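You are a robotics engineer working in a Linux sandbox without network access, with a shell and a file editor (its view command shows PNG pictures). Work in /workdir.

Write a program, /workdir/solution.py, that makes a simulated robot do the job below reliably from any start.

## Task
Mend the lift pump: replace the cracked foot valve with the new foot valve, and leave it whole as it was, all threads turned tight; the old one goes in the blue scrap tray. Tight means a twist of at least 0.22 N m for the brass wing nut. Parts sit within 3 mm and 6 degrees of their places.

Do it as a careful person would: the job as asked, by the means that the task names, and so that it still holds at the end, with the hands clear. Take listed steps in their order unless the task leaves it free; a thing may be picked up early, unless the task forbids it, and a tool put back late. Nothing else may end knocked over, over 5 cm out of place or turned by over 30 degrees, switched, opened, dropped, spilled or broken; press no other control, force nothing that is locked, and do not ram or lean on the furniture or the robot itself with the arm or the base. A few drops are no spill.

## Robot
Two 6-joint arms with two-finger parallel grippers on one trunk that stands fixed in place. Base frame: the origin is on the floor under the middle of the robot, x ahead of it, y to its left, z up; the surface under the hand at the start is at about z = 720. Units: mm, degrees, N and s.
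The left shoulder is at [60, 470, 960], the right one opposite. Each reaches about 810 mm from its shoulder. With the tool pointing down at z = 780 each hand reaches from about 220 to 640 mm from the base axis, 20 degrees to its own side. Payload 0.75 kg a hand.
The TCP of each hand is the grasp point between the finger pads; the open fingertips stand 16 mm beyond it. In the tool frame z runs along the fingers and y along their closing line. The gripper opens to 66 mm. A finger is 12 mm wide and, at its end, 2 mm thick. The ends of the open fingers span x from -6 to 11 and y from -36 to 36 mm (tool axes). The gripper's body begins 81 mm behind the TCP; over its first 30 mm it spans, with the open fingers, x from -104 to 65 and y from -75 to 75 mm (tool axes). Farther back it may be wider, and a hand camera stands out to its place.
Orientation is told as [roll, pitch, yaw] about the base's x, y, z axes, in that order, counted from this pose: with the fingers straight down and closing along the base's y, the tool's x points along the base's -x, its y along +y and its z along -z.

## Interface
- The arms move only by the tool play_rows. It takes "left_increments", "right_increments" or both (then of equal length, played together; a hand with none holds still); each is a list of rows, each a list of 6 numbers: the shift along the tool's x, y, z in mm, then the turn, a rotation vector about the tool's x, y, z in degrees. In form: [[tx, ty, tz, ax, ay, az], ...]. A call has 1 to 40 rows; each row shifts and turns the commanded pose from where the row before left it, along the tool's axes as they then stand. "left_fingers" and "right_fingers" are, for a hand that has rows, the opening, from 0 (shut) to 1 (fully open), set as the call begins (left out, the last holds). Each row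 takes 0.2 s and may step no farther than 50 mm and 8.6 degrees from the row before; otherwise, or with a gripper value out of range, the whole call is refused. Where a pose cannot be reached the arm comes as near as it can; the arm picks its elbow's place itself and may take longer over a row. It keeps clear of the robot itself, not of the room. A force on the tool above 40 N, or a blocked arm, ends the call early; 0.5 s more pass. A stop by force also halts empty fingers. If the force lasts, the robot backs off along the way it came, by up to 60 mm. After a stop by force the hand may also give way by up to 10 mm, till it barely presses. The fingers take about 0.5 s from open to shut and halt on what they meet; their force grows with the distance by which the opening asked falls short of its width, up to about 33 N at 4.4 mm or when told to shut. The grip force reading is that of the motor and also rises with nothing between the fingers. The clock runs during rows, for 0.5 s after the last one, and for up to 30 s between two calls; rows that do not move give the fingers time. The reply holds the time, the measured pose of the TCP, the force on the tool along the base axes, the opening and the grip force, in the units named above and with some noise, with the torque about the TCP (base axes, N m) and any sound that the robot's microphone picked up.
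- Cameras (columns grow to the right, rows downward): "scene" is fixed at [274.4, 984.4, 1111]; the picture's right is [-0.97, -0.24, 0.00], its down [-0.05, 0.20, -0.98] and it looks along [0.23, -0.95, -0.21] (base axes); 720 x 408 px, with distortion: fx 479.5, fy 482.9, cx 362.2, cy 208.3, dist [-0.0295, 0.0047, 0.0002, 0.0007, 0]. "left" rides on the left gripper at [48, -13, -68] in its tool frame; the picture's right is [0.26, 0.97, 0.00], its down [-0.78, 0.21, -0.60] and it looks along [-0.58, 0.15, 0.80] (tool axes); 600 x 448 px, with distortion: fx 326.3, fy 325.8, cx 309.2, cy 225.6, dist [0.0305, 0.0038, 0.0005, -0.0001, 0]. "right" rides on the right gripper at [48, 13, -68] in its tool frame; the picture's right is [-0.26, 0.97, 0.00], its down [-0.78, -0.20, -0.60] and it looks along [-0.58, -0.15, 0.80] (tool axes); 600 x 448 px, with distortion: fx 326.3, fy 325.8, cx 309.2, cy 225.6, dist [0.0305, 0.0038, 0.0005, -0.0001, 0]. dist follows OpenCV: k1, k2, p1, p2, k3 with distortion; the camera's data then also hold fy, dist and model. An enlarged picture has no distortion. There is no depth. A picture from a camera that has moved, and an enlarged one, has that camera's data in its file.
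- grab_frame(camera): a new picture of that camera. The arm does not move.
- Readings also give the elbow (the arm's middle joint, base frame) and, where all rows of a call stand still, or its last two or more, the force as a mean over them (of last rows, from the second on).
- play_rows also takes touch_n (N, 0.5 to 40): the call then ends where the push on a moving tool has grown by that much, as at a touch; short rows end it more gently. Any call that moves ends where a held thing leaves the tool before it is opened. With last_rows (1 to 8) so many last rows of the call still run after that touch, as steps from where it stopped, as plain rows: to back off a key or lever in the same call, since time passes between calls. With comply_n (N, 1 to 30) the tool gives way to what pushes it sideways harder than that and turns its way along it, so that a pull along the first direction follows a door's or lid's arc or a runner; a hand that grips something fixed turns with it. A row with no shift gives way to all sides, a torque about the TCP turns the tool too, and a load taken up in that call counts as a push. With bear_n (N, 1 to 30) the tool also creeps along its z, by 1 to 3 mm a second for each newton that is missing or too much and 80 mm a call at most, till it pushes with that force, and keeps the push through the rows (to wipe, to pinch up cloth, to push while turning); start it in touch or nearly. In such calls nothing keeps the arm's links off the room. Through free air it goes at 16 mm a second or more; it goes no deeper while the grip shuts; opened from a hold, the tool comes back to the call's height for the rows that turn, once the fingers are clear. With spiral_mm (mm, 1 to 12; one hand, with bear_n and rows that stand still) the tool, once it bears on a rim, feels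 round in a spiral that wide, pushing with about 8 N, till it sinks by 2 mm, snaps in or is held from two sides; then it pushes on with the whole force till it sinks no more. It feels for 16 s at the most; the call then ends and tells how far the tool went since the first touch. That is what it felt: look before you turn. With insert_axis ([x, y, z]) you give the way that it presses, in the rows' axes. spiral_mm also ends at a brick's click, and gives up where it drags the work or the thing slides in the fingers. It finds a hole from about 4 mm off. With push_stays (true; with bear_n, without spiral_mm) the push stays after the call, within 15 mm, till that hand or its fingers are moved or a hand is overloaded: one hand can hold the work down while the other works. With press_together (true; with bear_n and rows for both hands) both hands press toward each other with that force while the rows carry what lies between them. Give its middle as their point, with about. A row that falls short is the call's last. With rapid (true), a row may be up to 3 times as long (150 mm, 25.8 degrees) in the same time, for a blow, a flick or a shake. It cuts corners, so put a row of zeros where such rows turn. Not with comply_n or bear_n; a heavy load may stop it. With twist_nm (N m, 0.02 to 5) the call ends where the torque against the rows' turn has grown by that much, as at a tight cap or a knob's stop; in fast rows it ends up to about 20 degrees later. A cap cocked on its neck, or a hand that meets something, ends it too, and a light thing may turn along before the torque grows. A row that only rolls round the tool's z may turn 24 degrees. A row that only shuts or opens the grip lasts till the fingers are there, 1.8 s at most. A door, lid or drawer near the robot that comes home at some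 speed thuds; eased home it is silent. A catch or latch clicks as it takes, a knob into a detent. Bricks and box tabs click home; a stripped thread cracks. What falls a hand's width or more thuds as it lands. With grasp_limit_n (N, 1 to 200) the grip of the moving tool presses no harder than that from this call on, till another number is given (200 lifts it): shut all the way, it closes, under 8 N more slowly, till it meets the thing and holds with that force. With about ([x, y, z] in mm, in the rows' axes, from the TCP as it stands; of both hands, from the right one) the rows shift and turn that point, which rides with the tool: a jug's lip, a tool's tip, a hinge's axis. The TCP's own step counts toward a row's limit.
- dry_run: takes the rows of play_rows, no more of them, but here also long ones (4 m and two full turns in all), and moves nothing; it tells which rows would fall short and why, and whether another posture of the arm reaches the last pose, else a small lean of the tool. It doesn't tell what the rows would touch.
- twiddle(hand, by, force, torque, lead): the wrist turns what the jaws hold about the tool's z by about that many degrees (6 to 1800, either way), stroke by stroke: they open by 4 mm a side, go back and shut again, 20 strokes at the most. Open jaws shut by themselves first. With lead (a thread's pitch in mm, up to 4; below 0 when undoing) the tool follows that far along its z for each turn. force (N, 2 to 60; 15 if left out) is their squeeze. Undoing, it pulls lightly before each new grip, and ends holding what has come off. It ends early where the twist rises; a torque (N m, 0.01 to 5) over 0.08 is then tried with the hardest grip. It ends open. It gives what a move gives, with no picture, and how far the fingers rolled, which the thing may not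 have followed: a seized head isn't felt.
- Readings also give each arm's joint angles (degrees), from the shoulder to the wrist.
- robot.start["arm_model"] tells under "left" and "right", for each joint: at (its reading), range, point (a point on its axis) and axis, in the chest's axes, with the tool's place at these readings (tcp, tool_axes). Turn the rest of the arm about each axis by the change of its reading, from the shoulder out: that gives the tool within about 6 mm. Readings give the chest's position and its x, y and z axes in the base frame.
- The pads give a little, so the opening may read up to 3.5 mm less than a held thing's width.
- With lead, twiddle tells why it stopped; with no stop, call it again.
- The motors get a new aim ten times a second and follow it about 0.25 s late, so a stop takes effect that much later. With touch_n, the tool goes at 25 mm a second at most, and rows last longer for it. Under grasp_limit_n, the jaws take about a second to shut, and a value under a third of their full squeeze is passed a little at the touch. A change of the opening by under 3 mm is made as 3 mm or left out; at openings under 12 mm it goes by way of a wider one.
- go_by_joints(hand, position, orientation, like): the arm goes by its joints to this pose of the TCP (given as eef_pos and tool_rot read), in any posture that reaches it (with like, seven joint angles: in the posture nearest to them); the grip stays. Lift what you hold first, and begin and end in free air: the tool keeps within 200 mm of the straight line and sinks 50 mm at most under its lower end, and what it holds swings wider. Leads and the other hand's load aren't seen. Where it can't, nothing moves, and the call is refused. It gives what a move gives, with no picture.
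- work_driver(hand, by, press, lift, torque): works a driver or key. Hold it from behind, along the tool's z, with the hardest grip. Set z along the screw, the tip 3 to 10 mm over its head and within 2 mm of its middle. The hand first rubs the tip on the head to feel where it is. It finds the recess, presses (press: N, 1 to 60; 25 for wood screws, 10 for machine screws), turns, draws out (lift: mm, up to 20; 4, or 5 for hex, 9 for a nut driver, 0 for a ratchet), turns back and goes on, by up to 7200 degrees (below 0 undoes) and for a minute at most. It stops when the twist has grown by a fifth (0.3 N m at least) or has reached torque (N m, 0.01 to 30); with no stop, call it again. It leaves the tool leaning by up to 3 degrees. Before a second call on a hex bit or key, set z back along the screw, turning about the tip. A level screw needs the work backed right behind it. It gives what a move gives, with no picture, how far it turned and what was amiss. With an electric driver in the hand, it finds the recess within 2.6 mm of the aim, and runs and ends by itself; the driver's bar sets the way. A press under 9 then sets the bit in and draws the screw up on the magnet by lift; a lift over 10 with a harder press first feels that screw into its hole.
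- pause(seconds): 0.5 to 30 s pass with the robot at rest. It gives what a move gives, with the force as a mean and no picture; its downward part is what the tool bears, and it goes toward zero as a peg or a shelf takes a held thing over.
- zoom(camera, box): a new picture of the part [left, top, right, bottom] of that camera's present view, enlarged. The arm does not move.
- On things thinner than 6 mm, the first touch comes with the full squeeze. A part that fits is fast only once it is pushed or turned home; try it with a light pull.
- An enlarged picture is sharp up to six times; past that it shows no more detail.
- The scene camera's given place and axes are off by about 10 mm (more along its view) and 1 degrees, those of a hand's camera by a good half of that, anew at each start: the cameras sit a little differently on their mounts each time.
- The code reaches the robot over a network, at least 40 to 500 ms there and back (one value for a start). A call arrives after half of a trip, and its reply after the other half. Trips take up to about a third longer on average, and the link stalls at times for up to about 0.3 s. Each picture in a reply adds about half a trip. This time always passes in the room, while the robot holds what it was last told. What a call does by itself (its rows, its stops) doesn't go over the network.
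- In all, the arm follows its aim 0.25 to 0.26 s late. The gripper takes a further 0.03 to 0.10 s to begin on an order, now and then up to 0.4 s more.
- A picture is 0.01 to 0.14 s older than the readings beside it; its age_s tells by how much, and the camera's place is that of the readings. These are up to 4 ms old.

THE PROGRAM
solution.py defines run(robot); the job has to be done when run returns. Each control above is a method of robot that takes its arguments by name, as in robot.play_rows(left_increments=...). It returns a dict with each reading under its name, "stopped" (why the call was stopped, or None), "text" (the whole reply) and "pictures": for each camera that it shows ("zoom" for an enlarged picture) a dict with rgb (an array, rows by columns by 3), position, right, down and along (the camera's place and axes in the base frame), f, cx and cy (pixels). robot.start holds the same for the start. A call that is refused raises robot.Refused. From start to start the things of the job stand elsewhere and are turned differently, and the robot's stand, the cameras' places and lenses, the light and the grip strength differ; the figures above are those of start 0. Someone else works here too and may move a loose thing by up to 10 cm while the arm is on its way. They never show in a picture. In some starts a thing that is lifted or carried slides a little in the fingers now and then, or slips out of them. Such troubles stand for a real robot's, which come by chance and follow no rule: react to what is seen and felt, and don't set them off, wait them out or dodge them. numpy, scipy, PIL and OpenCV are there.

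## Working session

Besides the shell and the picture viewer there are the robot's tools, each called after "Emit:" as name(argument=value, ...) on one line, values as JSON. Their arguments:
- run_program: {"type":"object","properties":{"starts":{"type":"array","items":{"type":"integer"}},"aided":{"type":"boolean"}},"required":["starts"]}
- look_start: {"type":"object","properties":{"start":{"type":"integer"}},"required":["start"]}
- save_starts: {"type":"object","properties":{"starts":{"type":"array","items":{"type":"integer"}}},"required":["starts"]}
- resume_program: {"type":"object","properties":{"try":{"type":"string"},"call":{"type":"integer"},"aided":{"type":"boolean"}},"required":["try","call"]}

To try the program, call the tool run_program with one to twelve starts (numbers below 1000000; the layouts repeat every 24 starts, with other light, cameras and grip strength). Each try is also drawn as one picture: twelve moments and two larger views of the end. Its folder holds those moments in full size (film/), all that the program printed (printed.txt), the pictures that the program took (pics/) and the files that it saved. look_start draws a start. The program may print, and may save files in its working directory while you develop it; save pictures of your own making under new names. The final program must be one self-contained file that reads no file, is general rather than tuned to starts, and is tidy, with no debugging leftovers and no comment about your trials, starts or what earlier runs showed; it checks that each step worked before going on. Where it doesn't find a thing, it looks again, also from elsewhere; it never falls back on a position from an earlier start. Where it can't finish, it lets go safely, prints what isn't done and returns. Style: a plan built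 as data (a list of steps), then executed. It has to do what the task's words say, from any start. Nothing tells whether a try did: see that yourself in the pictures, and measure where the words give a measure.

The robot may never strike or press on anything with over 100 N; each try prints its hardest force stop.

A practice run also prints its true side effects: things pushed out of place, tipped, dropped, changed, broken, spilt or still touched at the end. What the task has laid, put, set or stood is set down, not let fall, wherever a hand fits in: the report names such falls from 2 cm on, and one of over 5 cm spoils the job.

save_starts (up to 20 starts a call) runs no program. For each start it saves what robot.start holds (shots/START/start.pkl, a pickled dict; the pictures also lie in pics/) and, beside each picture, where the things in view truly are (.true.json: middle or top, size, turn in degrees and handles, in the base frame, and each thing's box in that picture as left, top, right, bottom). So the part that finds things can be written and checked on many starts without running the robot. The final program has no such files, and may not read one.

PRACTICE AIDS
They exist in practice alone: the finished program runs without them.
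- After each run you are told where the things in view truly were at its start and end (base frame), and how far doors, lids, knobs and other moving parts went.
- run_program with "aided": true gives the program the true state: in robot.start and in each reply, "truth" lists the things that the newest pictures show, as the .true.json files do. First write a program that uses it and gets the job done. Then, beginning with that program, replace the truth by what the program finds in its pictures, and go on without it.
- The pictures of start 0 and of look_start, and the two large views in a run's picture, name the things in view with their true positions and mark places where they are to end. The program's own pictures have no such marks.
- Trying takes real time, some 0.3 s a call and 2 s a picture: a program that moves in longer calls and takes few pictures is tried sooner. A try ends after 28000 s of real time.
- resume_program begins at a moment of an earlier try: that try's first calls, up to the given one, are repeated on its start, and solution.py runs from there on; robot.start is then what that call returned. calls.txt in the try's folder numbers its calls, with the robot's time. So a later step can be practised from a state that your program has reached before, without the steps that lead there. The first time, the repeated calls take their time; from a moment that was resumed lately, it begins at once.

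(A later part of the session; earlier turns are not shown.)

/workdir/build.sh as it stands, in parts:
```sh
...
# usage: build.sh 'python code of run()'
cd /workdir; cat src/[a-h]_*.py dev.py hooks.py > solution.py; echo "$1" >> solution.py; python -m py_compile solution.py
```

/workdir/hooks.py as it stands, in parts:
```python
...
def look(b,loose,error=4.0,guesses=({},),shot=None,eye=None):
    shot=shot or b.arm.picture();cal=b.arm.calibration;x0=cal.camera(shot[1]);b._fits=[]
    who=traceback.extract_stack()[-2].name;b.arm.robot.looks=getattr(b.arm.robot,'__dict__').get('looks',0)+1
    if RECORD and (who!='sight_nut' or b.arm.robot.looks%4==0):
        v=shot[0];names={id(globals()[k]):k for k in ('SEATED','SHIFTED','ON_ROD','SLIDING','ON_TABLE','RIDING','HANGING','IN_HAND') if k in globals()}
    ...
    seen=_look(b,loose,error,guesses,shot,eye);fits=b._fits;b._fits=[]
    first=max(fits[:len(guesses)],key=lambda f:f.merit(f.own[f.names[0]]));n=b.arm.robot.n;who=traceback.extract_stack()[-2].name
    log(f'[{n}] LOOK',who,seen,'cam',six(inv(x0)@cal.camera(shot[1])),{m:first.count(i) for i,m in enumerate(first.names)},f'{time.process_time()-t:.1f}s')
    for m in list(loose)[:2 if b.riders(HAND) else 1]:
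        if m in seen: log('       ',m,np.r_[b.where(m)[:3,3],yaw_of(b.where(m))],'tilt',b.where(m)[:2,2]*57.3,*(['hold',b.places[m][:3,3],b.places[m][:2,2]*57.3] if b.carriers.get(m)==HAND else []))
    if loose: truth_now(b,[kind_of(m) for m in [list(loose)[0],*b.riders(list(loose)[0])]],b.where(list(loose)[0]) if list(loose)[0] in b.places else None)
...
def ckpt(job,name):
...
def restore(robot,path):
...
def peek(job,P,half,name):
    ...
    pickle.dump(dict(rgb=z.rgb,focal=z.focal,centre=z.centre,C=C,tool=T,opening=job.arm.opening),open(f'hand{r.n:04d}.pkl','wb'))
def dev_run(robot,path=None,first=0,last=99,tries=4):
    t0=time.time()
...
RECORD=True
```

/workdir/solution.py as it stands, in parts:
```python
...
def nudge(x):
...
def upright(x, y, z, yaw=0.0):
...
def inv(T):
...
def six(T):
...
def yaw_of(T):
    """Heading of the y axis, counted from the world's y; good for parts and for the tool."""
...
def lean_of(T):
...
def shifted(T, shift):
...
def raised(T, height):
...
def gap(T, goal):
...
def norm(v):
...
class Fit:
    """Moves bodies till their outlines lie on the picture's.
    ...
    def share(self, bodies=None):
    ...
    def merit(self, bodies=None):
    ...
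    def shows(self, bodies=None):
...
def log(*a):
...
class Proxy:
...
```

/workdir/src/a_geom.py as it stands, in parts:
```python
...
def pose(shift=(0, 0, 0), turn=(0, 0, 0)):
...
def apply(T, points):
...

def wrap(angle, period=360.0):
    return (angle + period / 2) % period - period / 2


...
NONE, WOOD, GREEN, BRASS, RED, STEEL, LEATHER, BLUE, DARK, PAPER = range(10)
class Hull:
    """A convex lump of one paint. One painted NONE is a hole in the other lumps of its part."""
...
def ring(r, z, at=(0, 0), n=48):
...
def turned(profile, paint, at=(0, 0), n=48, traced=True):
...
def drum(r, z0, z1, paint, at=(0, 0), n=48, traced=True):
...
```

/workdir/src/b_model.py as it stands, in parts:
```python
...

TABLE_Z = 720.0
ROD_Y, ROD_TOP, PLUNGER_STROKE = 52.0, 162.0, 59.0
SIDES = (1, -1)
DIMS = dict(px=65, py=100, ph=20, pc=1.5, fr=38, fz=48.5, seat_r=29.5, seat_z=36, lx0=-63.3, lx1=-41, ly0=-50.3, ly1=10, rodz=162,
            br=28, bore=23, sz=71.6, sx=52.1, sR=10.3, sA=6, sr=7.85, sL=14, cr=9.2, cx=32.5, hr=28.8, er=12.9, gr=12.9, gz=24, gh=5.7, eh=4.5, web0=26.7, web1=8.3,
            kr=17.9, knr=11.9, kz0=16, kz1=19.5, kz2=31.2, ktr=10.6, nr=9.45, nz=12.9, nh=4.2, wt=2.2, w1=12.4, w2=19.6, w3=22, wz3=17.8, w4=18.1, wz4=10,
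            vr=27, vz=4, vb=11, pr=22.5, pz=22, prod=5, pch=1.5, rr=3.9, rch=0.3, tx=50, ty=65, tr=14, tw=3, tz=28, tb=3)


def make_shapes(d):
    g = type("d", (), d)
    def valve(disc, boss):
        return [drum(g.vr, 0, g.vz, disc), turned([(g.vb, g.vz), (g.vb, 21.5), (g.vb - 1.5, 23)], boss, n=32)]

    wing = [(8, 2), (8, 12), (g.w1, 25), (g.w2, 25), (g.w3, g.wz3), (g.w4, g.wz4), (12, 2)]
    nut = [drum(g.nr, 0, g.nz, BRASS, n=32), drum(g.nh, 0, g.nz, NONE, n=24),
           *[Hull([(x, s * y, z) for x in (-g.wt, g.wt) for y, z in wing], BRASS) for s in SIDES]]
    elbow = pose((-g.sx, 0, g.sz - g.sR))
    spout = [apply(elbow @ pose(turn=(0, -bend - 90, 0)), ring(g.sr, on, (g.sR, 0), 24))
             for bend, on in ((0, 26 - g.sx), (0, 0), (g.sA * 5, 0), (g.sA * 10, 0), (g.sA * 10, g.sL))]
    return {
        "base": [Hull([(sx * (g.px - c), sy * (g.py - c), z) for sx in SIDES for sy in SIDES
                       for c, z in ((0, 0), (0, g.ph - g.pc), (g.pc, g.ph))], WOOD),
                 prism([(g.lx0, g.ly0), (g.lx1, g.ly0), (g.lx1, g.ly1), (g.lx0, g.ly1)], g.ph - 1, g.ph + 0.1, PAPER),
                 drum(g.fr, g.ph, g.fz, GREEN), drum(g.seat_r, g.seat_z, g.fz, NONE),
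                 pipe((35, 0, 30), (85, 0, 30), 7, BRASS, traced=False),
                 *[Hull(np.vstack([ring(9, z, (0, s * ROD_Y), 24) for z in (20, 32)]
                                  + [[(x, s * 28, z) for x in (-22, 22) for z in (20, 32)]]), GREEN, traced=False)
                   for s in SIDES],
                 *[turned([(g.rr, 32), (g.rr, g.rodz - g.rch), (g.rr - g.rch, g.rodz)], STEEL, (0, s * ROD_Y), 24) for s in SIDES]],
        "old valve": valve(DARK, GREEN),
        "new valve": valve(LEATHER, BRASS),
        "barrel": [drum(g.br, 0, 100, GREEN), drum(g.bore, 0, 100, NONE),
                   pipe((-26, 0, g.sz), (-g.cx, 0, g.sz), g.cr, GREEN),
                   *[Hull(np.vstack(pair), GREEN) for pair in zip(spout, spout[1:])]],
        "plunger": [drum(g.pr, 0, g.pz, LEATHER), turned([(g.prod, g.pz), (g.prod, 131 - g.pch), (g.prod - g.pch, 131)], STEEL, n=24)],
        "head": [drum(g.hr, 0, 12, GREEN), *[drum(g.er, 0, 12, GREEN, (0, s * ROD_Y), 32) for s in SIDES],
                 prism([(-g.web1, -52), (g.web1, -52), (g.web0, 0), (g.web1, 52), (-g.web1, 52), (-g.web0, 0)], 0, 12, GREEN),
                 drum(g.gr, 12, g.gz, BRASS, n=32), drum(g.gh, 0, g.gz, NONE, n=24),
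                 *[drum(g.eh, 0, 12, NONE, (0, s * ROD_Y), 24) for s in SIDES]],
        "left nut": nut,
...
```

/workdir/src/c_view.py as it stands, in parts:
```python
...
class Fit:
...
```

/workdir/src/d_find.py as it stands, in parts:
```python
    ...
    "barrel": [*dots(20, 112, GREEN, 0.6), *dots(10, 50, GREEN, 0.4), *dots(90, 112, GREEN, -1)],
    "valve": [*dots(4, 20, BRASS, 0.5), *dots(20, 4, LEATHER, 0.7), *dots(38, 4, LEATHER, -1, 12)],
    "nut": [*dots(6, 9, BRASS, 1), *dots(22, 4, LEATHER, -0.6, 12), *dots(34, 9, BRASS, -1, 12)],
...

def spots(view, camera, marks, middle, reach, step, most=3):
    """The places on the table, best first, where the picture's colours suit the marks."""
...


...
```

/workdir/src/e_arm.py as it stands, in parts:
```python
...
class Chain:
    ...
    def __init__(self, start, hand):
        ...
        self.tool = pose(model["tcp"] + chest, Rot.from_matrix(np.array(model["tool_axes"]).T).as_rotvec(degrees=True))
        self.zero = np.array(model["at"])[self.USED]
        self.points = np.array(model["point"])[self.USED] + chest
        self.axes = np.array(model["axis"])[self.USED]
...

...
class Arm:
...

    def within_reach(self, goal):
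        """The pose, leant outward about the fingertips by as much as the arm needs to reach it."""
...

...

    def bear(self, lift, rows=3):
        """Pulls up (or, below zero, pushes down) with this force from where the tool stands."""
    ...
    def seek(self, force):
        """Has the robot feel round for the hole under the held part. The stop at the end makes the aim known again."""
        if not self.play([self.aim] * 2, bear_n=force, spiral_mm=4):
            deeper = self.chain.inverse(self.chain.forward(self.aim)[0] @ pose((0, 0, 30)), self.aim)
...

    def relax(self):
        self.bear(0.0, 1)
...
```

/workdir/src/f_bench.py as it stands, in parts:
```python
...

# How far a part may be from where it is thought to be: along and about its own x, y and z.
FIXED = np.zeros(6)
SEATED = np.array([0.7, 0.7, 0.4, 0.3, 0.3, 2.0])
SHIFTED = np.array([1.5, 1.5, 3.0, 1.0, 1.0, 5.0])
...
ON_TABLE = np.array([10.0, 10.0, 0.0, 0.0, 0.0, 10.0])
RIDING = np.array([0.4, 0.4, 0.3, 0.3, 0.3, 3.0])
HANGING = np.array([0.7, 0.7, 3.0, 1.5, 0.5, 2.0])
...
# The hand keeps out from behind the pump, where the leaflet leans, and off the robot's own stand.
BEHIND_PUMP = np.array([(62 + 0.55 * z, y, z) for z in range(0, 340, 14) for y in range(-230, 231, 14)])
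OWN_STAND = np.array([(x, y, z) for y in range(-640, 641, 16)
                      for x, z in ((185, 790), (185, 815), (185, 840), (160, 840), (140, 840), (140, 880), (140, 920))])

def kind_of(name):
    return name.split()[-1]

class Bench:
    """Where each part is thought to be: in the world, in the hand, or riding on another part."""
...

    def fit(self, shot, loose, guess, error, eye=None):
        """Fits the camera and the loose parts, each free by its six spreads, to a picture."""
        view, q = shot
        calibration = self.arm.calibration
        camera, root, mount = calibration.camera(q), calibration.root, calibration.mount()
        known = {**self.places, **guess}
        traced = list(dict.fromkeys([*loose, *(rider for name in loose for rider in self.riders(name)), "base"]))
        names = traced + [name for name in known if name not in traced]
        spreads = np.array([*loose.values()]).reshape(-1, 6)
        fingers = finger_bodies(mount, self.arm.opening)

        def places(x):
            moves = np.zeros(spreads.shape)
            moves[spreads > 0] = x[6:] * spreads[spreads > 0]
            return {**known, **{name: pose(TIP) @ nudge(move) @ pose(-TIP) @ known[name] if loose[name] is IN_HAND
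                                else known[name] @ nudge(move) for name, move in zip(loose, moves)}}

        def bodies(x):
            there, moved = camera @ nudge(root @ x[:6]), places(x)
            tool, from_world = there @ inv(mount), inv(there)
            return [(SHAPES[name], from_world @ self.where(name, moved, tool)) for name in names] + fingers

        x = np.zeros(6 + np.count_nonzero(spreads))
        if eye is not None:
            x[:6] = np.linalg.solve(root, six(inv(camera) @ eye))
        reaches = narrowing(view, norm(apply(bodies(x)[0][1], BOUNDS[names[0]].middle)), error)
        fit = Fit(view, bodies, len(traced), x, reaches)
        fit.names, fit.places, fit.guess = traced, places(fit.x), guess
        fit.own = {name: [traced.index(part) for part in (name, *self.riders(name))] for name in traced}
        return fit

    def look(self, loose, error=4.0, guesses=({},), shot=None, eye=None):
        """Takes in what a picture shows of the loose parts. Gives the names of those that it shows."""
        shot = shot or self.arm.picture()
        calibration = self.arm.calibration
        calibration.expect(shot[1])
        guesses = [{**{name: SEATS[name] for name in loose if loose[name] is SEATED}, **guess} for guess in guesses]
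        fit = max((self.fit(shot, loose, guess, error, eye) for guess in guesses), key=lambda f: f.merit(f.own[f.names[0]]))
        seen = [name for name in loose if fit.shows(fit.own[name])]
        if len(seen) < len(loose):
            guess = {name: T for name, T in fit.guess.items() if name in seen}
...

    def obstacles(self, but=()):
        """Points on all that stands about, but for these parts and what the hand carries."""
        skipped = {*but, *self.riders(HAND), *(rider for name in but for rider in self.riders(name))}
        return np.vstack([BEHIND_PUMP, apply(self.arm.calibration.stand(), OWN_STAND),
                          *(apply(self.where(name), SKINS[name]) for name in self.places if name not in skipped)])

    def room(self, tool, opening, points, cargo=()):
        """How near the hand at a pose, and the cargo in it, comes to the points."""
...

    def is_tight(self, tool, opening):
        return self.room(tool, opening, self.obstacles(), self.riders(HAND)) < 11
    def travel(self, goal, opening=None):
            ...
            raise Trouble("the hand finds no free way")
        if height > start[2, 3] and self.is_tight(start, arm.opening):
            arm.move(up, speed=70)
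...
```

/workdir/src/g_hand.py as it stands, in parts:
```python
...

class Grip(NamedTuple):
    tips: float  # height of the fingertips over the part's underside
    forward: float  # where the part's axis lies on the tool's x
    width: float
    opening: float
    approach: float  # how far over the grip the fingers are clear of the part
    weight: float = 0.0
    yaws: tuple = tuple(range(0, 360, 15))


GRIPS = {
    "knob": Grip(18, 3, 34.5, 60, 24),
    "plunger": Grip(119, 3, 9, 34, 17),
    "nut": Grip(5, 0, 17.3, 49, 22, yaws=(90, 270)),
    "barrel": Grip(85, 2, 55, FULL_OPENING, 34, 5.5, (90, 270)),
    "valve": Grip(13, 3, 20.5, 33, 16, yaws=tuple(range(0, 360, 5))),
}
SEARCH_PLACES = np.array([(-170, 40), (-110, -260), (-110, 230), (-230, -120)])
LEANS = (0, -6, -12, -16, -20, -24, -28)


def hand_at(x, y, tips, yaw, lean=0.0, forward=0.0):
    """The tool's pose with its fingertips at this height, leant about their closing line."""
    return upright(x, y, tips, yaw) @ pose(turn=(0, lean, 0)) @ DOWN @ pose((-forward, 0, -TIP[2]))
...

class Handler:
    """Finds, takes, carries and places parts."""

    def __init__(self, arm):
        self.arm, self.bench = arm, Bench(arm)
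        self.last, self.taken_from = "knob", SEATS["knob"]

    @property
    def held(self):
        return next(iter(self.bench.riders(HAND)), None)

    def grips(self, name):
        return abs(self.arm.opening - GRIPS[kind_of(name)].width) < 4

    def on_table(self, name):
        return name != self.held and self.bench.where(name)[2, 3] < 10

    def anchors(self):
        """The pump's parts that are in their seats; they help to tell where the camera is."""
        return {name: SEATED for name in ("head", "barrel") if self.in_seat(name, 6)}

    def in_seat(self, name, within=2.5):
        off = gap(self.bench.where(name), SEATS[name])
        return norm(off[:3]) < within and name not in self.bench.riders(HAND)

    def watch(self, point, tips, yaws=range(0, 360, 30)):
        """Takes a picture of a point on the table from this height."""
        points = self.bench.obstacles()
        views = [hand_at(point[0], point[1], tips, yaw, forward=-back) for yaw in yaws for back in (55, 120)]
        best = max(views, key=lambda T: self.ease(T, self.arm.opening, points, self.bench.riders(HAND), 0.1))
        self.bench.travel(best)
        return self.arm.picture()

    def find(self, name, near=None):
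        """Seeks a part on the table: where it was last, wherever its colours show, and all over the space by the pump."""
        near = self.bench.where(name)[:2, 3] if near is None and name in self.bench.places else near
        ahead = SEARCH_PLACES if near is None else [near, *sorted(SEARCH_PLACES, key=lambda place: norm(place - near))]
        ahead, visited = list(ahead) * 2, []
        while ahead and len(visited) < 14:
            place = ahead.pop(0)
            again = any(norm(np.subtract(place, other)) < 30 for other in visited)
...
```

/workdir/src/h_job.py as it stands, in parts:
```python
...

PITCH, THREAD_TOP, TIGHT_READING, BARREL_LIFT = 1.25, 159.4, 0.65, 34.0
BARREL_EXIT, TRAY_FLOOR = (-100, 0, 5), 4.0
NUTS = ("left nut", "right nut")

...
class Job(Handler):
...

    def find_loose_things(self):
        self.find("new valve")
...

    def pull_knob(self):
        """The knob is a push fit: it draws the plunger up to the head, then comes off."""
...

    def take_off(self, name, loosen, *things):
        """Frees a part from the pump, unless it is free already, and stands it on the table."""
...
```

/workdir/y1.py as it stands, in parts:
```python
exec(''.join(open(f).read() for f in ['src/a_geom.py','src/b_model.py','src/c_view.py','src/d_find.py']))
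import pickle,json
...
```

```bash
cd /workdir && cp -r src src_026 && python - <<'E'
import re
def sub(path, old, new, count=1):
    s=open(path).read()
    assert s.count(old)>=1, (path, old)
    assert count!=1 or s.count(old)==1, (path, old, s.count(old))
    open(path,'w').write(s.replace(old,new))
# ---- geometry
sub('src/a_geom.py','''def wrap(angle''','''def tilt_of(T):
    return np.degrees(np.arccos(np.clip(T[2, 2], -1, 1)))


def wrap(angle''')
# ---- model, tidied
s=open('src/b_model.py').read()
a=s.index('TABLE_Z ='); b=s.index('SKINS =')
s=s[:a]+'''TABLE_Z = 720.0
ROD_Y, ROD_TOP, PLUNGER_STROKE = 52.0, 162.0, 59.0
PLATE, PLATE_TOP = np.array([65.0, 100.0]), 20.0
TRAY, TRAY_FLOOR = np.array([47.0, 62.0]), 4.0
SIDES = (1, -1)


def base_shape():
    """The wooden plate with its label, the foot with its inlet pipe, and the tie rods on their lugs."""
    plate = [(sx * (PLATE[0] - chamfer), sy * (PLATE[1] - chamfer), z) for sx in SIDES for sy in SIDES
             for chamfer, z in ((0, 0), (0, PLATE_TOP - 1.5), (1.5, PLATE_TOP))]
    lugs = [np.vstack([ring(9, z, (0, side * ROD_Y), 24) for z in (20, 32)]
                      + [(x, side * 28, z) for x in (-22, 22) for z in (20, 32)]) for side in SIDES]
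    return [Hull(plate, WOOD), box((-63.3, -41), (-50.3, 10), (19, 20.1), PAPER),
            drum(38, 20, 48.5, GREEN), drum(29.5, 36, 48.5, NONE), pipe((35, 0, 30), (85, 0, 30), 7, BRASS, traced=False),
            *[Hull(lug, GREEN, traced=False) for lug in lugs],
            *[turned([(3.9, 32), (3.9, ROD_TOP - 0.3), (3.6, ROD_TOP)], STEEL, (0, side * ROD_Y), 24) for side in SIDES]]


def valve_shape(disc, boss):
    return [drum(27, 0, 4, disc), turned([(11, 4), (11, 21.5), (9.5, 23)], boss, n=32)]


def barrel_shape():
    elbow = pose((-52.1, 0, 61.3))
    spout = [apply(elbow @ pose(turn=(0, -bend - 90, 0)), ring(7.85, on, (10.3, 0), 24))
             for bend, on in ((0, -26.1), (0, 0), (30, 0), (60, 0), (60, 14))]
    return [drum(28, 0, 100, GREEN), drum(23, 0, 100, NONE), pipe((-26, 0, 71.6), (-32.5, 0, 71.6), 9.2, GREEN),
            *[Hull(np.vstack(pair), GREEN) for pair in zip(spout, spout[1:])]]


def head_shape():
    web = [(-8.3, -ROD_Y), (8.3, -ROD_Y), (26.7, 0), (8.3, ROD_Y), (-8.3, ROD_Y), (-26.7, 0)]
    return [drum(28.8, 0, 12, GREEN), *[drum(12.9, 0, 12, GREEN, (0, side * ROD_Y), 32) for side in SIDES],
            prism(web, 0, 12, GREEN), drum(12.9, 12, 24, BRASS, n=32), drum(5.7, 0, 24, NONE, n=24),
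            *[drum(4.5, 0, 12, NONE, (0, side * ROD_Y), 24) for side in SIDES]]


def nut_shape():
    wing = [(8, 2), (8, 12), (12.4, 25), (19.6, 25), (22, 17.8), (18.1, 10), (12, 2)]
    return [drum(9.45, 0, 12.9, BRASS, n=32), drum(4.2, 0, 12.9, NONE, n=24),
            *[Hull([(x, side * y, z) for x in (-2.2, 2.2) for y, z in wing], BRASS) for side in SIDES]]


def tray_shape():
    return [Hull(np.vstack([rounded(*TRAY, 11, 0), *(rounded(*TRAY + 3, 14, z) for z in (4, 28))]), BLUE),
            Hull(np.vstack([rounded(*TRAY, 11, z) for z in (TRAY_FLOOR, 28)]), NONE)]


SHAPES = {
    "base": base_shape(),
    "old valve": valve_shape(DARK, GREEN),
    "new valve": valve_shape(LEATHER, BRASS),
    "barrel": barrel_shape(),
    "plunger": [drum(22.5, 0, 22, LEATHER), turned([(5, 22), (5, 129.5), (3.5, 131)], STEEL, n=24)],
    "head": head_shape(),
    "left nut": nut_shape(),
    "right nut": nut_shape(),
    "knob": [drum(11.9, 0, 16, RED), turned([(11.9, 16), (17.9, 19.5), (17.9, 31.2), (10.6, 37)], RED)],
    "tray": tray_shape(),
}
'''+s[b:]
open('src/b_model.py','w').write(s)
E
python - <<'E'
A={};B={}
exec(open('/workdir/src/a_geom.py').read()+open('/workdir/src/b_model.py').read(),A)
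exec(open('/workdir/src_026/a_geom.py').read()+open('/workdir/src_026/b_model.py').read(),B)
import numpy as np
for k in A['SHAPES']:
    print(k,[ (np.abs(np.sort(a.points,0)-np.sort(b.points,0)).max().round(3),a.paint==b.paint,a.traced==b.traced) for a,b in zip(A['SHAPES'][k],B['SHAPES'][k]) if np.abs(np.sort(a.points,0)-np.sort(b.points,0)).max()>1e-6 or a.paint!=b.paint or a.traced!=b.traced], len(A['SHAPES'][k])==len(B['SHAPES'][k]))
E
grep -n "lean_of\|circle\|standing(" src/*.py | cut -c1-140; grep -c "circle" runs/026_start*/log.txt
```

```text
base [] True
old valve [] True
new valve [] True
barrel [] True
plunger [] True
head [] True
left nut [] True
right nut [] True
knob [] True
tray [] True
src/a_geom.py:53:def lean_of(T):
src/e_arm.py:265:    def circle(self, radius, push=0.0):
src/g_hand.py:41:def standing(T):
src/g_hand.py:247:        bench.put(name, raised(standing(bench.where(name)), place[2, 3]))
src/h_job.py:232:                    arm.circle(radius)
runs/026_start1/log.txt:0
runs/026_start10/log.txt:0
runs/026_start11/log.txt:0
runs/026_start12/log.txt:0
runs/026_start13/log.txt:0
runs/026_start14/log.txt:0
runs/026_start3/log.txt:0
runs/026_start4/log.txt:0
runs/026_start5/log.txt:0
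runs/026_start6/log.txt:0
runs/026_start8/log.txt:0
runs/026_start9/log.txt:0
```

```bash
cd /workdir && cat > ed.py <<'E'
def sub(path, old, new):
    s=open(path).read()
    assert s.count(old)==1, (path, old, s.count(old))
    open(path,'w').write(s.replace(old,new))
def between(path, a, b, new):
    s=open(path).read()
    assert s.count(a)==1, (path,a,s.count(a))
    i=s.index(a); j=s.index(b,i) if b else len(s)
    open(path,'w').write(s[:i]+new+s[j:])
E
python - <<'E'
from ed import *
# ---- finding
between('src/d_find.py','    "valve": [*dots','def spots','''    "new valve": [*dots(4, 20, BRASS, 0.5), *dots(16, 10, LEATHER, 0.7), *dots(16, 10, WOOD, -0.3),
                  *dots(42, 4, LEATHER, -1, 12), *dots(42, 4, WOOD, 0.7, 12)],
    "old valve": [*dots(4, 20, GREEN, 0.5), *dots(16, 10, DARK, 0.7), *dots(42, 4, DARK, -1, 12)],
    "nut": [*dots(6, 9, BRASS, 1), *dots(22, 4, LEATHER, -0.6, 12), *dots(22, 4, WOOD, 0.5, 12), *dots(34, 9, BRASS, -1, 12)],
    "knob": [*dots(8, 22, RED, 1), *dots(38, 22, RED, -1, 12)],
    "tray": [*dots(20, 15, BLUE, 0.4), *dots(42, 15, BLUE, 0.6), *dots(100, 15, BLUE, -1, 12)],
}

# How a loose part can rest: the headings worth trying when it stands, and its tilts and spins when it has fallen.
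HEADINGS = {"barrel": range(0, 360, 30), "valve": [0], "nut": range(0, 180, 30), "knob": [0], "tray": range(0, 180, 30)}
FALLS = {"knob": [(73, 0), (90, 0), (180, 0)], "nut": [(90, 19), (90, -19), (121, 0)], "valve": [(133, 0), (180, 0)]}


def kind_of(name):
    return name.split()[-1]


def middle_of(name, T):
    return apply(T, (0, 0, BOUNDS[name].middle[2]))


def resting(name, T, place):
    """A part's pose, shifted so that its middle is over a place and its lowest point is at that height."""
    return shifted(T, np.subtract(place, (*middle_of(name, T)[:2], apply(T, SKINS[name])[:, 2].min())))


def rests(name, place):
    """Poses that a part may have at a place."""
    turns = [upright(0, 0, 0, heading) for heading in HEADINGS[kind_of(name)]]
    turns += [upright(0, 0, 0, heading) @ pose(turn=(0, tilt, 0)) @ upright(0, 0, 0, spin)
              for tilt, spin in FALLS.get(kind_of(name), ()) for heading in range(0, 360 if tilt < 180 else 1, 36)]
    return [resting(name, T, place) for T in turns]


def stands(T):
    return tilt_of(T) < 25


''')
# ---- bench
f='src/f_bench.py'
sub(f,'''RIDING = ''','''FALLEN = np.array([10.0, 10.0, 0.5, 2.5, 2.5, 18.0])
RIDING = ''')
sub(f,'along and about its own x, y and z.\nFIXED = np.zeros(6)\n','along and about x, y and z.\n')
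between(f,'BEHIND_PUMP =','OWN_STAND','''BEHIND_PUMP = np.array([(0.55 * z, y, z) for z in range(0, 340, 14) for y in range(-350, 351, 14)])
''')
between(f,'def kind_of','class Bench','')
between(f,'    def fit(self','    def obstacles','''    def fit(self, shot, loose, guess, error, eye=None):
        """Fits the camera and the loose parts, each free by its six spreads, to a picture."""
        view, q = shot
        calibration = self.arm.calibration
        camera, root, mount = calibration.camera(q), calibration.root, calibration.mount()
        known = {**self.places, **guess}
        traced = list(dict.fromkeys([*loose, *(rider for name in loose for rider in self.riders(name)), "base"]))
        names = traced + [name for name in known if name not in traced]
        spreads = np.array([FALLEN if spread is ON_TABLE and not stands(known[name]) else spread
                            for name, spread in loose.items()]).reshape(-1, 6)
        pivots = [TIP if loose[name] is IN_HAND else known[name][:3, 3] for name in loose]
        fingers = finger_bodies(mount, self.arm.opening)

        def places(x):
            moves = np.zeros(spreads.shape)
            moves[spreads > 0] = x[6:] * spreads[spreads > 0]
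            return {**known, **{name: pose(pivot + move[:3], move[3:]) @ shifted(known[name], -pivot)
                                for name, move, pivot in zip(loose, moves, pivots)}}

        def bodies(x):
            there, moved = camera @ nudge(root @ x[:6]), places(x)
            tool, from_world = there @ inv(mount), inv(there)
            return [(SHAPES[name], from_world @ self.where(name, moved, tool)) for name in names] + fingers

        x = np.zeros(6 + np.count_nonzero(spreads))
        if eye is not None:
            x[:6] = np.linalg.solve(root, six(inv(camera) @ eye))
        reaches = narrowing(view, norm(apply(bodies(x)[0][1], BOUNDS[names[0]].middle)), error)
        fit = Fit(view, bodies, len(traced), x, reaches)
        fit.names, fit.places, fit.guess = traced, places(fit.x), guess
        fit.own = {name: [traced.index(part) for part in (name, *self.riders(name))] for name in traced}
        return fit

    def look(self, loose, error=4.0, guesses=({},), shot=None, eye=None):
        """Takes in what a picture shows of the loose parts. Gives the names of those that it shows.

        Of several guesses at the first part the best is taken; the first wins if it is good or nearly as good.
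        """
        shot = shot or self.arm.picture()
        calibration, fits = self.arm.calibration, []
        calibration.expect(shot[1])
        for guess in guesses:
            seats = {name: SEATS[name] for name in loose if loose[name] is SEATED}
            fits.append(self.fit(shot, loose, {**seats, **guess}, error, eye))
            own = fits[0].own[fits[0].names[0]]
            if fits[0].share(own) > 0.8:
                break
        fit = max(fits, key=lambda f: f.merit(own) + 3 * (f is fits[0]))
        seen = [name for name in loose if fit.shows(fit.own[name])]
        if len(seen) < len(loose):
            guess = {name: T for name, T in fit.guess.items() if name in seen}
            fit = self.fit(shot, {name: loose[name] for name in seen}, guess, error, eye)
        if not fit.shows():
            return []
        mount = calibration.mount()
        calibration.learn(fit.x[:6], fit.cov[:6, :6])
        for name in seen:
            in_hand = self.carriers.get(name) == HAND
            self.places[name] = (calibration.mount() @ inv(mount) if in_hand else np.eye(4)) @ fit.places[name]
        return seen + ["base"] * fit.shows(fit.own["base"])

    def over_tray(self, point):
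        return "tray" in self.places and np.all(np.abs(apply(inv(self.where("tray")), point)[:2]) < TRAY)

    def hints(self, name, shot, middle, reach):
        """Where on the table, the plate or the tray, within reach of the middle, a picture has a part's colours."""
        camera, places = self.arm.calibration.camera(shot[1]), []
        twins = [self.where(other)[:3, 3] for other in self.places if other != name and kind_of(other) == kind_of(name)]
        for x, y in spots(shot[0], camera, MARKS.get(name) or MARKS[kind_of(name)], middle, reach, 3):
            low = np.array([x, y, 0.0])
            high = low + (camera[:3, 3] - low) * PLATE_TOP / camera[2, 3]
            if (np.abs(low[:2]) - PLATE).max() > 0:
                places.append(low + (0, 0, TRAY_FLOOR * (name != "tray" and self.over_tray(low))))
            if (np.abs(high[:2]) - PLATE).max() < 5:
                places.append(high)
        return [place for place in places if all(norm(twin - place) > 20 for twin in twins)]

    def spot(self, name, shot, places, guesses=()):
        """Tries a loose part in these poses, and in all that it may have at each of the places."""
        error = 4 + BOUNDS[name].radius / 4
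        return any(name in self.look({name: ON_TABLE}, error, [{name: T} for T in (*guesses, *rests(name, place))], shot)
                   for place in places)

''')
between(f,'        return np.vstack([BEHIND_PUMP','    def room','''        farthest = max(self.where(name)[0, 3] for name in self.places if name not in self.riders(HAND))
        return np.vstack([BEHIND_PUMP + (max(80, farthest + 35), 0, 0), apply(self.arm.calibration.stand(), OWN_STAND),
                          *(apply(self.where(name), SKINS[name]) for name in self.places if name not in skipped)])

''')
sub(f,'''    def is_tight(self, tool''','''    def is_narrow(self, tool''')
s=open(f).read().replace('self.is_tight(','self.is_narrow(');open(f,'w').write(s)
# ---- arm
f='src/e_arm.py'
sub(f,'''        self.zero = np.array(model["at"])[self.USED]
''','''        self.zero, self.ranges = np.array(model["at"])[self.USED], np.array(model["range"])[self.USED]
''')
sub(f,'''    def within_reach(self, goal):''','''    def spare_travel(self, goal):
        """How many degrees the joints keep from their ends at a pose."""
        q = self.calibration.joints(goal, np.r_[self.q[:3], 0, 80, self.roll_at(goal)])
        return min((q - self.chain.ranges[:, 0]).min(), (self.chain.ranges[:, 1] - q).min(), q[4] - 15)

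    def within_reach(self, goal):''')
between(f,'    def circle','    def bear','''    def rub(self, radius):
        """Goes round in a widening spiral and comes back to the middle."""
        tool, turns = self.tool, np.arange(1, 25) / 8
        reach = radius * np.minimum(0.25 + turns / 2.5, (3 - turns) * 2).clip(0, 1)
        goals = [shifted(tool, (r * np.cos(a), r * np.sin(a), 0)) for r, a in zip(reach, 2 * np.pi * turns)]
        self.follow([self.calibration.joints(goal, self.q) for goal in goals])

''')
between(f,'        if not self.play([self.aim] * 2, bear_n','    def relax','''        down = -self.chain.forward(self.aim)[0][2, :3]
        if not self.play([self.aim] * 2, bear_n=force, spiral_mm=4, insert_axis=down.tolist()):
            deeper = self.chain.inverse(raised(self.chain.forward(self.aim)[0], -30), self.aim)
            self.play([*np.linspace(self.aim, deeper, 21)[1:]], touch_n=1.5)

''')
E
python - <<'E'
from ed import *
f='src/g_hand.py'
between(f,'class Grip(','def hand_at','''class Grip(NamedTuple):
    tips: float  # height of the fingertips over the part's underside; on a fallen part, of the pads' middle
    forward: float  # where the part's axis lies on the tool's x
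    width: float
    opening: float
    approach: float  # how far over the grip the fingers are clear of the part
    weight: float = 0.0
    yaws: tuple = tuple(range(0, 360, 15))


GRIPS = {
    "knob": Grip(18, 3, 34.5, 60, 24),
    "plunger": Grip(119, 3, 9, 34, 17),
    "nut": Grip(5, 0, 17.3, 49, 22, yaws=(90, 270)),
    "barrel": Grip(85, 2, 55, FULL_OPENING, 34, 5.5, (90, 270)),
    "valve": Grip(13, 3, 20.5, 33, 16, yaws=tuple(range(0, 360, 5))),
}
FALLEN_GRIPS = {"knob": Grip(25, 3, 34.5, 60, 36), "nut": Grip(17, 3, 41, 62, 28), "valve": Grip(2, 3, 52, FULL_OPENING, 44)}
SEARCH_PLACES = np.array([(-170, 40), (-110, -260), (-110, 230), (-230, -120), (20, 170), (20, -170)])
LEANS = (0, -6, -12, -16, -20, -24, -28)


''')
between(f,'def standing(T)',None,'''class Handler:
    """Finds, takes, carries and places parts."""

    def __init__(self, arm):
        self.arm, self.bench, self.grip = arm, Bench(arm), GRIPS["knob"]

    @property
    def held(self):
        return next(iter(self.bench.riders(HAND)), None)

    def grips(self):
        """Whether the fingers are as far apart as the part between them is wide."""
        return abs(self.arm.opening - self.grip.width) < 4

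    def is_loose(self, name):
        """Whether a part is neither on the pump nor in the hand."""
        return name not in SEATS or name != self.held and norm(gap(self.bench.where(name), SEATS[name])[:2]) > 12

    def in_seat(self, name, within=2.5):
        return norm(gap(self.bench.where(name), SEATS[name])[:3]) < within and name not in self.bench.riders(HAND)

    def anchors(self):
        """The pump's parts that are in their seats; they help to tell where the camera is."""
        return {name: SEATED for name in ("head", "barrel") if self.in_seat(name, 6)}

    # ---- seeing

    def watch(self, point, tips, yaws=range(0, 360, 30)):
        """Takes a picture of a point on the table from this height."""
        points = self.bench.obstacles()
        views = [hand_at(point[0], point[1], tips, yaw, forward=-back) for yaw in yaws for back in (55, 120)]
        best = max(views, key=lambda T: self.ease(T, self.arm.opening, points, self.bench.riders(HAND), 0.1))
        self.bench.travel(best, None if self.held else FULL_OPENING)
        return self.arm.picture()

    def find(self, name):
        """Seeks a loose part: where it was last, wherever its colours show, and all over the space by the pump."""
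        ahead, visited = list(SEARCH_PLACES), []
        if name in self.bench.places:
            last = self.bench.where(name)[:2, 3]
            ahead = [last, *sorted(ahead, key=lambda place: norm(place - last))]
        ahead *= 2
        while ahead and len(visited) < 18:
            place = ahead.pop(0)
            again = any(norm(place - other) < 30 for other in visited)
            visited.append(place)
            try:
                shot = self.watch(place, 260, (-90, 90)) if again else self.watch(place, 170)
            except Slip:
                raise
            except Trouble:
                continue
            hints = [hint for hint in self.bench.hints(name, shot, place, 330) if hint[0] < 170]
            if self.bench.spot(name, shot, hints):
                return
            ahead = [hint[:2] for hint in hints[:1] if all(norm(hint[:2] - other) > 40 for other in visited)] + ahead
        raise Trouble(f"the {name} is nowhere to be seen")

    def sight(self, name):
        """Looks for a part at or near its known place."""
        bench, shot = self.bench, self.arm.picture()
        there = bench.where(name)
        if self.is_loose(name):
            place = (*middle_of(name, there)[:2], apply(there, SKINS[name])[:, 2].min())
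            return bench.spot(name, shot, [place], [there]) or bench.spot(name, shot, bench.hints(name, shot, place, 130))
        if kind_of(name) == "nut":
            on_rod = upright(*SEATS[name][:2, 3], there[2, 3], yaw_of(there))
            guesses = [{name: on_rod @ upright(0, 0, 0, yaw)} for yaw in (0, -25, 25, -55, 55, 90)]
            return name in bench.look({name: ON_ROD, **self.anchors()}, 3, guesses, shot)
        anchors = {other: SEATED for other in self.anchors() if other not in (name, *bench.riders(name))}
        if name in ("plunger", "knob"):
            heights = [there[2, 3] - SEATS[name][2, 3], *np.linspace(0, PLUNGER_STROKE, 7)]
            return name in bench.look({name: SLIDING, **anchors}, 4, [{name: raised(SEATS[name], h)} for h in heights], shot)
        return name in bench.look({name: SEATED if self.in_seat(name, 6) else SHIFTED, **anchors}, shot=shot)

    def locate(self, name):
        if not self.sight(name):
            self.find(name)

    def check_hold(self, others=None):
        """Measures how the held part sits in the fingers."""
        bench, name = self.bench, self.held
        loose = {name: IN_HAND, **({"head": RIDING} if name == "barrel" else {}), **(others or {})}
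        swung = [{name: pose(TIP, (0, angle, 0)) @ shifted(bench.places[name], -TIP)} for angle in (0, -12, 12, -24, 24)]
        if not (self.grips() and (name in bench.look(loose, 4) or name in bench.look(loose, 8, swung))):
            raise Trouble(f"the {name} is not in the fingers as it should be")

    # ---- choosing

    def ease(self, tool, opening, points, cargo=(), strain=3.0):
        """How well the hand fits at a pose: its room in mm, less for a long reach or a far turn of the wrist."""
        arm, roll = self.arm, self.arm.roll_at(tool)
        return (min(self.bench.room(tool, opening, points, cargo), 22) - strain * max(0, arm.stretch(tool) - arm.REACH + 2)
                - 3 * max(0, abs(roll) - 160) - 0.01 * abs(roll) - 0.015 * abs(roll - arm.q[5]))

    def choose_grasp(self, name, destinations, rise):
        """The most upright grasp that has room, and reach to rise this far, here and at one of the destinations."""
        grip, points, there = self.grip, self.bench.obstacles([name]), self.bench.where(name)

        def ease(tool):
            return min(self.ease(raised(tool, height), grip.opening, points) for height in (0, rise))

        rated = []
        for lean in LEANS:
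            grasps = sorted((grasp_of(name, yaw, lean) for yaw in grip.yaws), key=lambda G: -ease(there @ G))
            for G in grasps[:1 if len(grip.yaws) > 2 else 2]:
                both = min(ease(there @ G), max(max(ease(T @ G) for T in destinations or [there]), -4))
                rated.append((min(both, 8) + 0.02 * both - 0.12 * abs(lean), G))
            if max(rating for rating, _ in rated) > 5:
                break
        rating, grasp = max(rated, key=lambda pair: pair[0])
        if rating < -8:
            raise Trouble(f"the hand has no room at the {name}")
        return grasp

    def most_promising(self, rated, what):
        """Of (rating, tool pose, thing), the thing with the best rating whose pose the joints can take."""
        for rating, tool, thing in sorted(rated, key=lambda entry: -entry[0]):
            if rating > -25 and self.arm.spare_travel(tool) > 6:
                return thing
        raise Trouble(f"the hand has no room to {what}")

    def fallen_grasp(self, name):
        """A grasp of a fallen part, best one across its axis and leant the way it has fallen."""
        grip, points, there = self.grip, self.bench.obstacles([name]), self.bench.where(name)
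        floor, tilt = apply(there, SKINS[name])[:, 2].min(), tilt_of(there)
        heading, rated = np.degrees(np.arctan2(there[1, 2], there[0, 2])), []
        for turn in range(0, 360, 30):
            across = turn % 180 == 0 or tilt > 170
            waist = apply(there, (0, 0, grip.tips)) if across else middle_of(name, there)
            for lean in range(-42, 43, 7):
                tool = hand_at(*waist, heading + turn, lean, grip.forward) @ pose((0, 0, 8))
                tool = raised(tool, max(0, floor - 1 - apply(tool, FINGERS[1][0].points)[:, 2].min()))
                gain = abs(lean) if tilt > 170 else lean * np.cos(np.radians(turn)) if across else -50 - abs(lean) / 4
                ease = min(self.ease(tool @ pose((0, 0, -back)), grip.opening, points) for back in (0, grip.approach + 25))
                rated.append((min(3 * ease, 12 + 0.1 * ease) + 0.2 * min(gain, tilt - 55), tool, inv(there) @ tool))
        return self.most_promising(rated, f"take the fallen {name}")

    def most_upright(self, name, place):
        """The most nearly upright pose in which the hand can bring the held part to a place."""
        points, rated = self.bench.obstacles(), []
        for yaw in range(0, 360, 20):
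            for lean in range(-48, 49, 6):
                T = resting(name, hand_at(0, 0, 0, yaw, lean) @ self.bench.places[name], place)
                tool = self.tool_for(name, T)
                next_grasp = hand_at(*place[:2], 15, yaw, -0.8 * lean)
                ease = min(self.ease(G, self.grip.opening, points) for G in (tool, tool if stands(T) else next_grasp))
                rated.append((min(3 * ease, 15 + 0.1 * ease) - 0.15 * tilt_of(T) - 0.02 * abs(lean), tool, T))
        return self.most_promising(rated, f"stand the {name} up")

    def free_place(self, name, margin=0.0):
        """A place on the table near the pump that leaves the hand room, both there and at all other things."""
        arm, bench, tall = self.arm, self.bench, name == "barrel"
        points = np.vstack([apply(bench.where(other), SKINS[other])[::3] for other in bench.places
                            if other not in bench.riders(HAND)])
        need, rated = np.where(points[:, 2] > 70, 105, 55) + 50 * tall + margin, []
        for x, y in ((x, y) for x in range(-260, 1, 20) for y in range(-260, 301, 20)):
            ahead = apply(inv(arm.calibration.stand()), (x, y, 0))[0]
            stretch = arm.stretch(hand_at(x, y, 100 + 100 * tall, 0))
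            spare = min((norm(points[:, :2] - (x, y)) - need).min(), ahead - 310 - margin,
                        arm.REACH - 25 - margin - stretch, stretch - 290)
            rated.append((min(spare, 15) * 4 - 0.5 * np.hypot(x, y), x, y))
        return np.array([*max(rated)[1:], 0.0])

    def tool_for(self, name, T):
        """The tool's pose that gives the held part, or one that rides on it, this pose."""
        return T @ inv(self.bench.where(name, tool=np.eye(4)))

    def easiest(self, name, poses, strain=3.0):
        points = self.bench.obstacles()
        return max(poses, key=lambda T: self.ease(self.tool_for(name, T), self.grip.opening, points, strain=strain))

    # ---- taking

    def adjust(self, goal, within, name):
        """Moves the hand a short way to a goal over a part, as exactly as the room about it allows."""
        arm, bench = self.arm, self.bench
        goal = arm.within_reach(goal)
        if bench.room(raised(goal, 15), arm.opening, bench.obstacles([name]), bench.riders(HAND)) > 11:
            return arm.settle(goal, within)
        for _ in range(3):
            off = gap(arm.tool, goal)
            if norm(off[:2]) > max(within, 1.2) or abs(off[2]) > 2:
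                arm.move(goal, speed=40)

    def close_in(self, name, grip, choose):
        """Brings the open fingers round a part, looking twice on the way. `choose` gives the grasp."""
        arm, bench, self.grip = self.arm, self.bench, grip
        stood = stands(bench.where(name))

        def hover(height):
            tool = bench.where(name) @ grasp
            return raised(tool, height) if stood else tool @ pose((0, 0, -height))

        def is_still_there(within):
            before = bench.where(name)
            self.locate(name)
            if stands(bench.where(name)) != stood:
                raise Trouble(f"the {name} does not lie as it seemed to")
            off = gap(before @ grasp, bench.where(name) @ grasp)
            return norm(off[:3]) < within and norm(off[3:]) < 20 and norm(gap(arm.tool, hover(0))[:3]) < grip.approach + 50

        for _ in range(6):
            grasp = choose()
            bench.travel(hover(grip.approach + 25), grip.opening)
            if is_still_there(20):
                self.adjust(hover(grip.approach), 1.5, name)
                if is_still_there(5):
                    self.adjust(hover(grip.approach), 1.2, name)
                    return arm.feel(hover(0), speed=40)
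        raise Trouble(f"the hand could not be lined up with the {name}")

    def shut_on(self, name):
        self.arm.grip(0)
        if not self.grips():
            raise Trouble(f"the fingers missed the {name}")

    def hold(self, name):
        """Notes that the part is in the hand, midway between the fingers."""
        self.bench.put(name, self.bench.where(name), HAND)
        self.bench.places[name][1, 3] -= middle_of(name, self.bench.places[name])[1]
        self.arm.load = self.grip.weight

    def reach_for(self, name, destinations=(), rise=30.0):
        """Shuts the fingers on a part that stands upright."""
        self.close_in(name, GRIPS[kind_of(name)], lambda: self.choose_grasp(name, destinations, rise))
        self.shut_on(name)

    def stand_up(self, name):
        """Stands a fallen part up: takes it with the hand leant one way and sets it down leant the other."""
        arm, bench = self.arm, self.bench
        for _ in range(7):
            if stands(bench.where(name)):
                return
            self.close_in(name, FALLEN_GRIPS[kind_of(name)], lambda: self.fallen_grasp(name))
            if arm.grip(0) > 3:
                self.hold(name)
                arm.move(raised(arm.tool, 35), speed=60)
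                self.set_down(name, self.most_upright(name, self.free_place(name, 45)))
            else:
                self.back_off()
            self.locate(name)
        raise Trouble(f"the {name} has fallen over and could not be stood up")

    def pick_up(self, name, destinations=(), rise=30.0):
        """Lifts a part, unless it is in the hand already."""
        if self.held != name:
            self.stand_up(name)
            self.reach_for(name, destinations, rise)
            self.hold(name)
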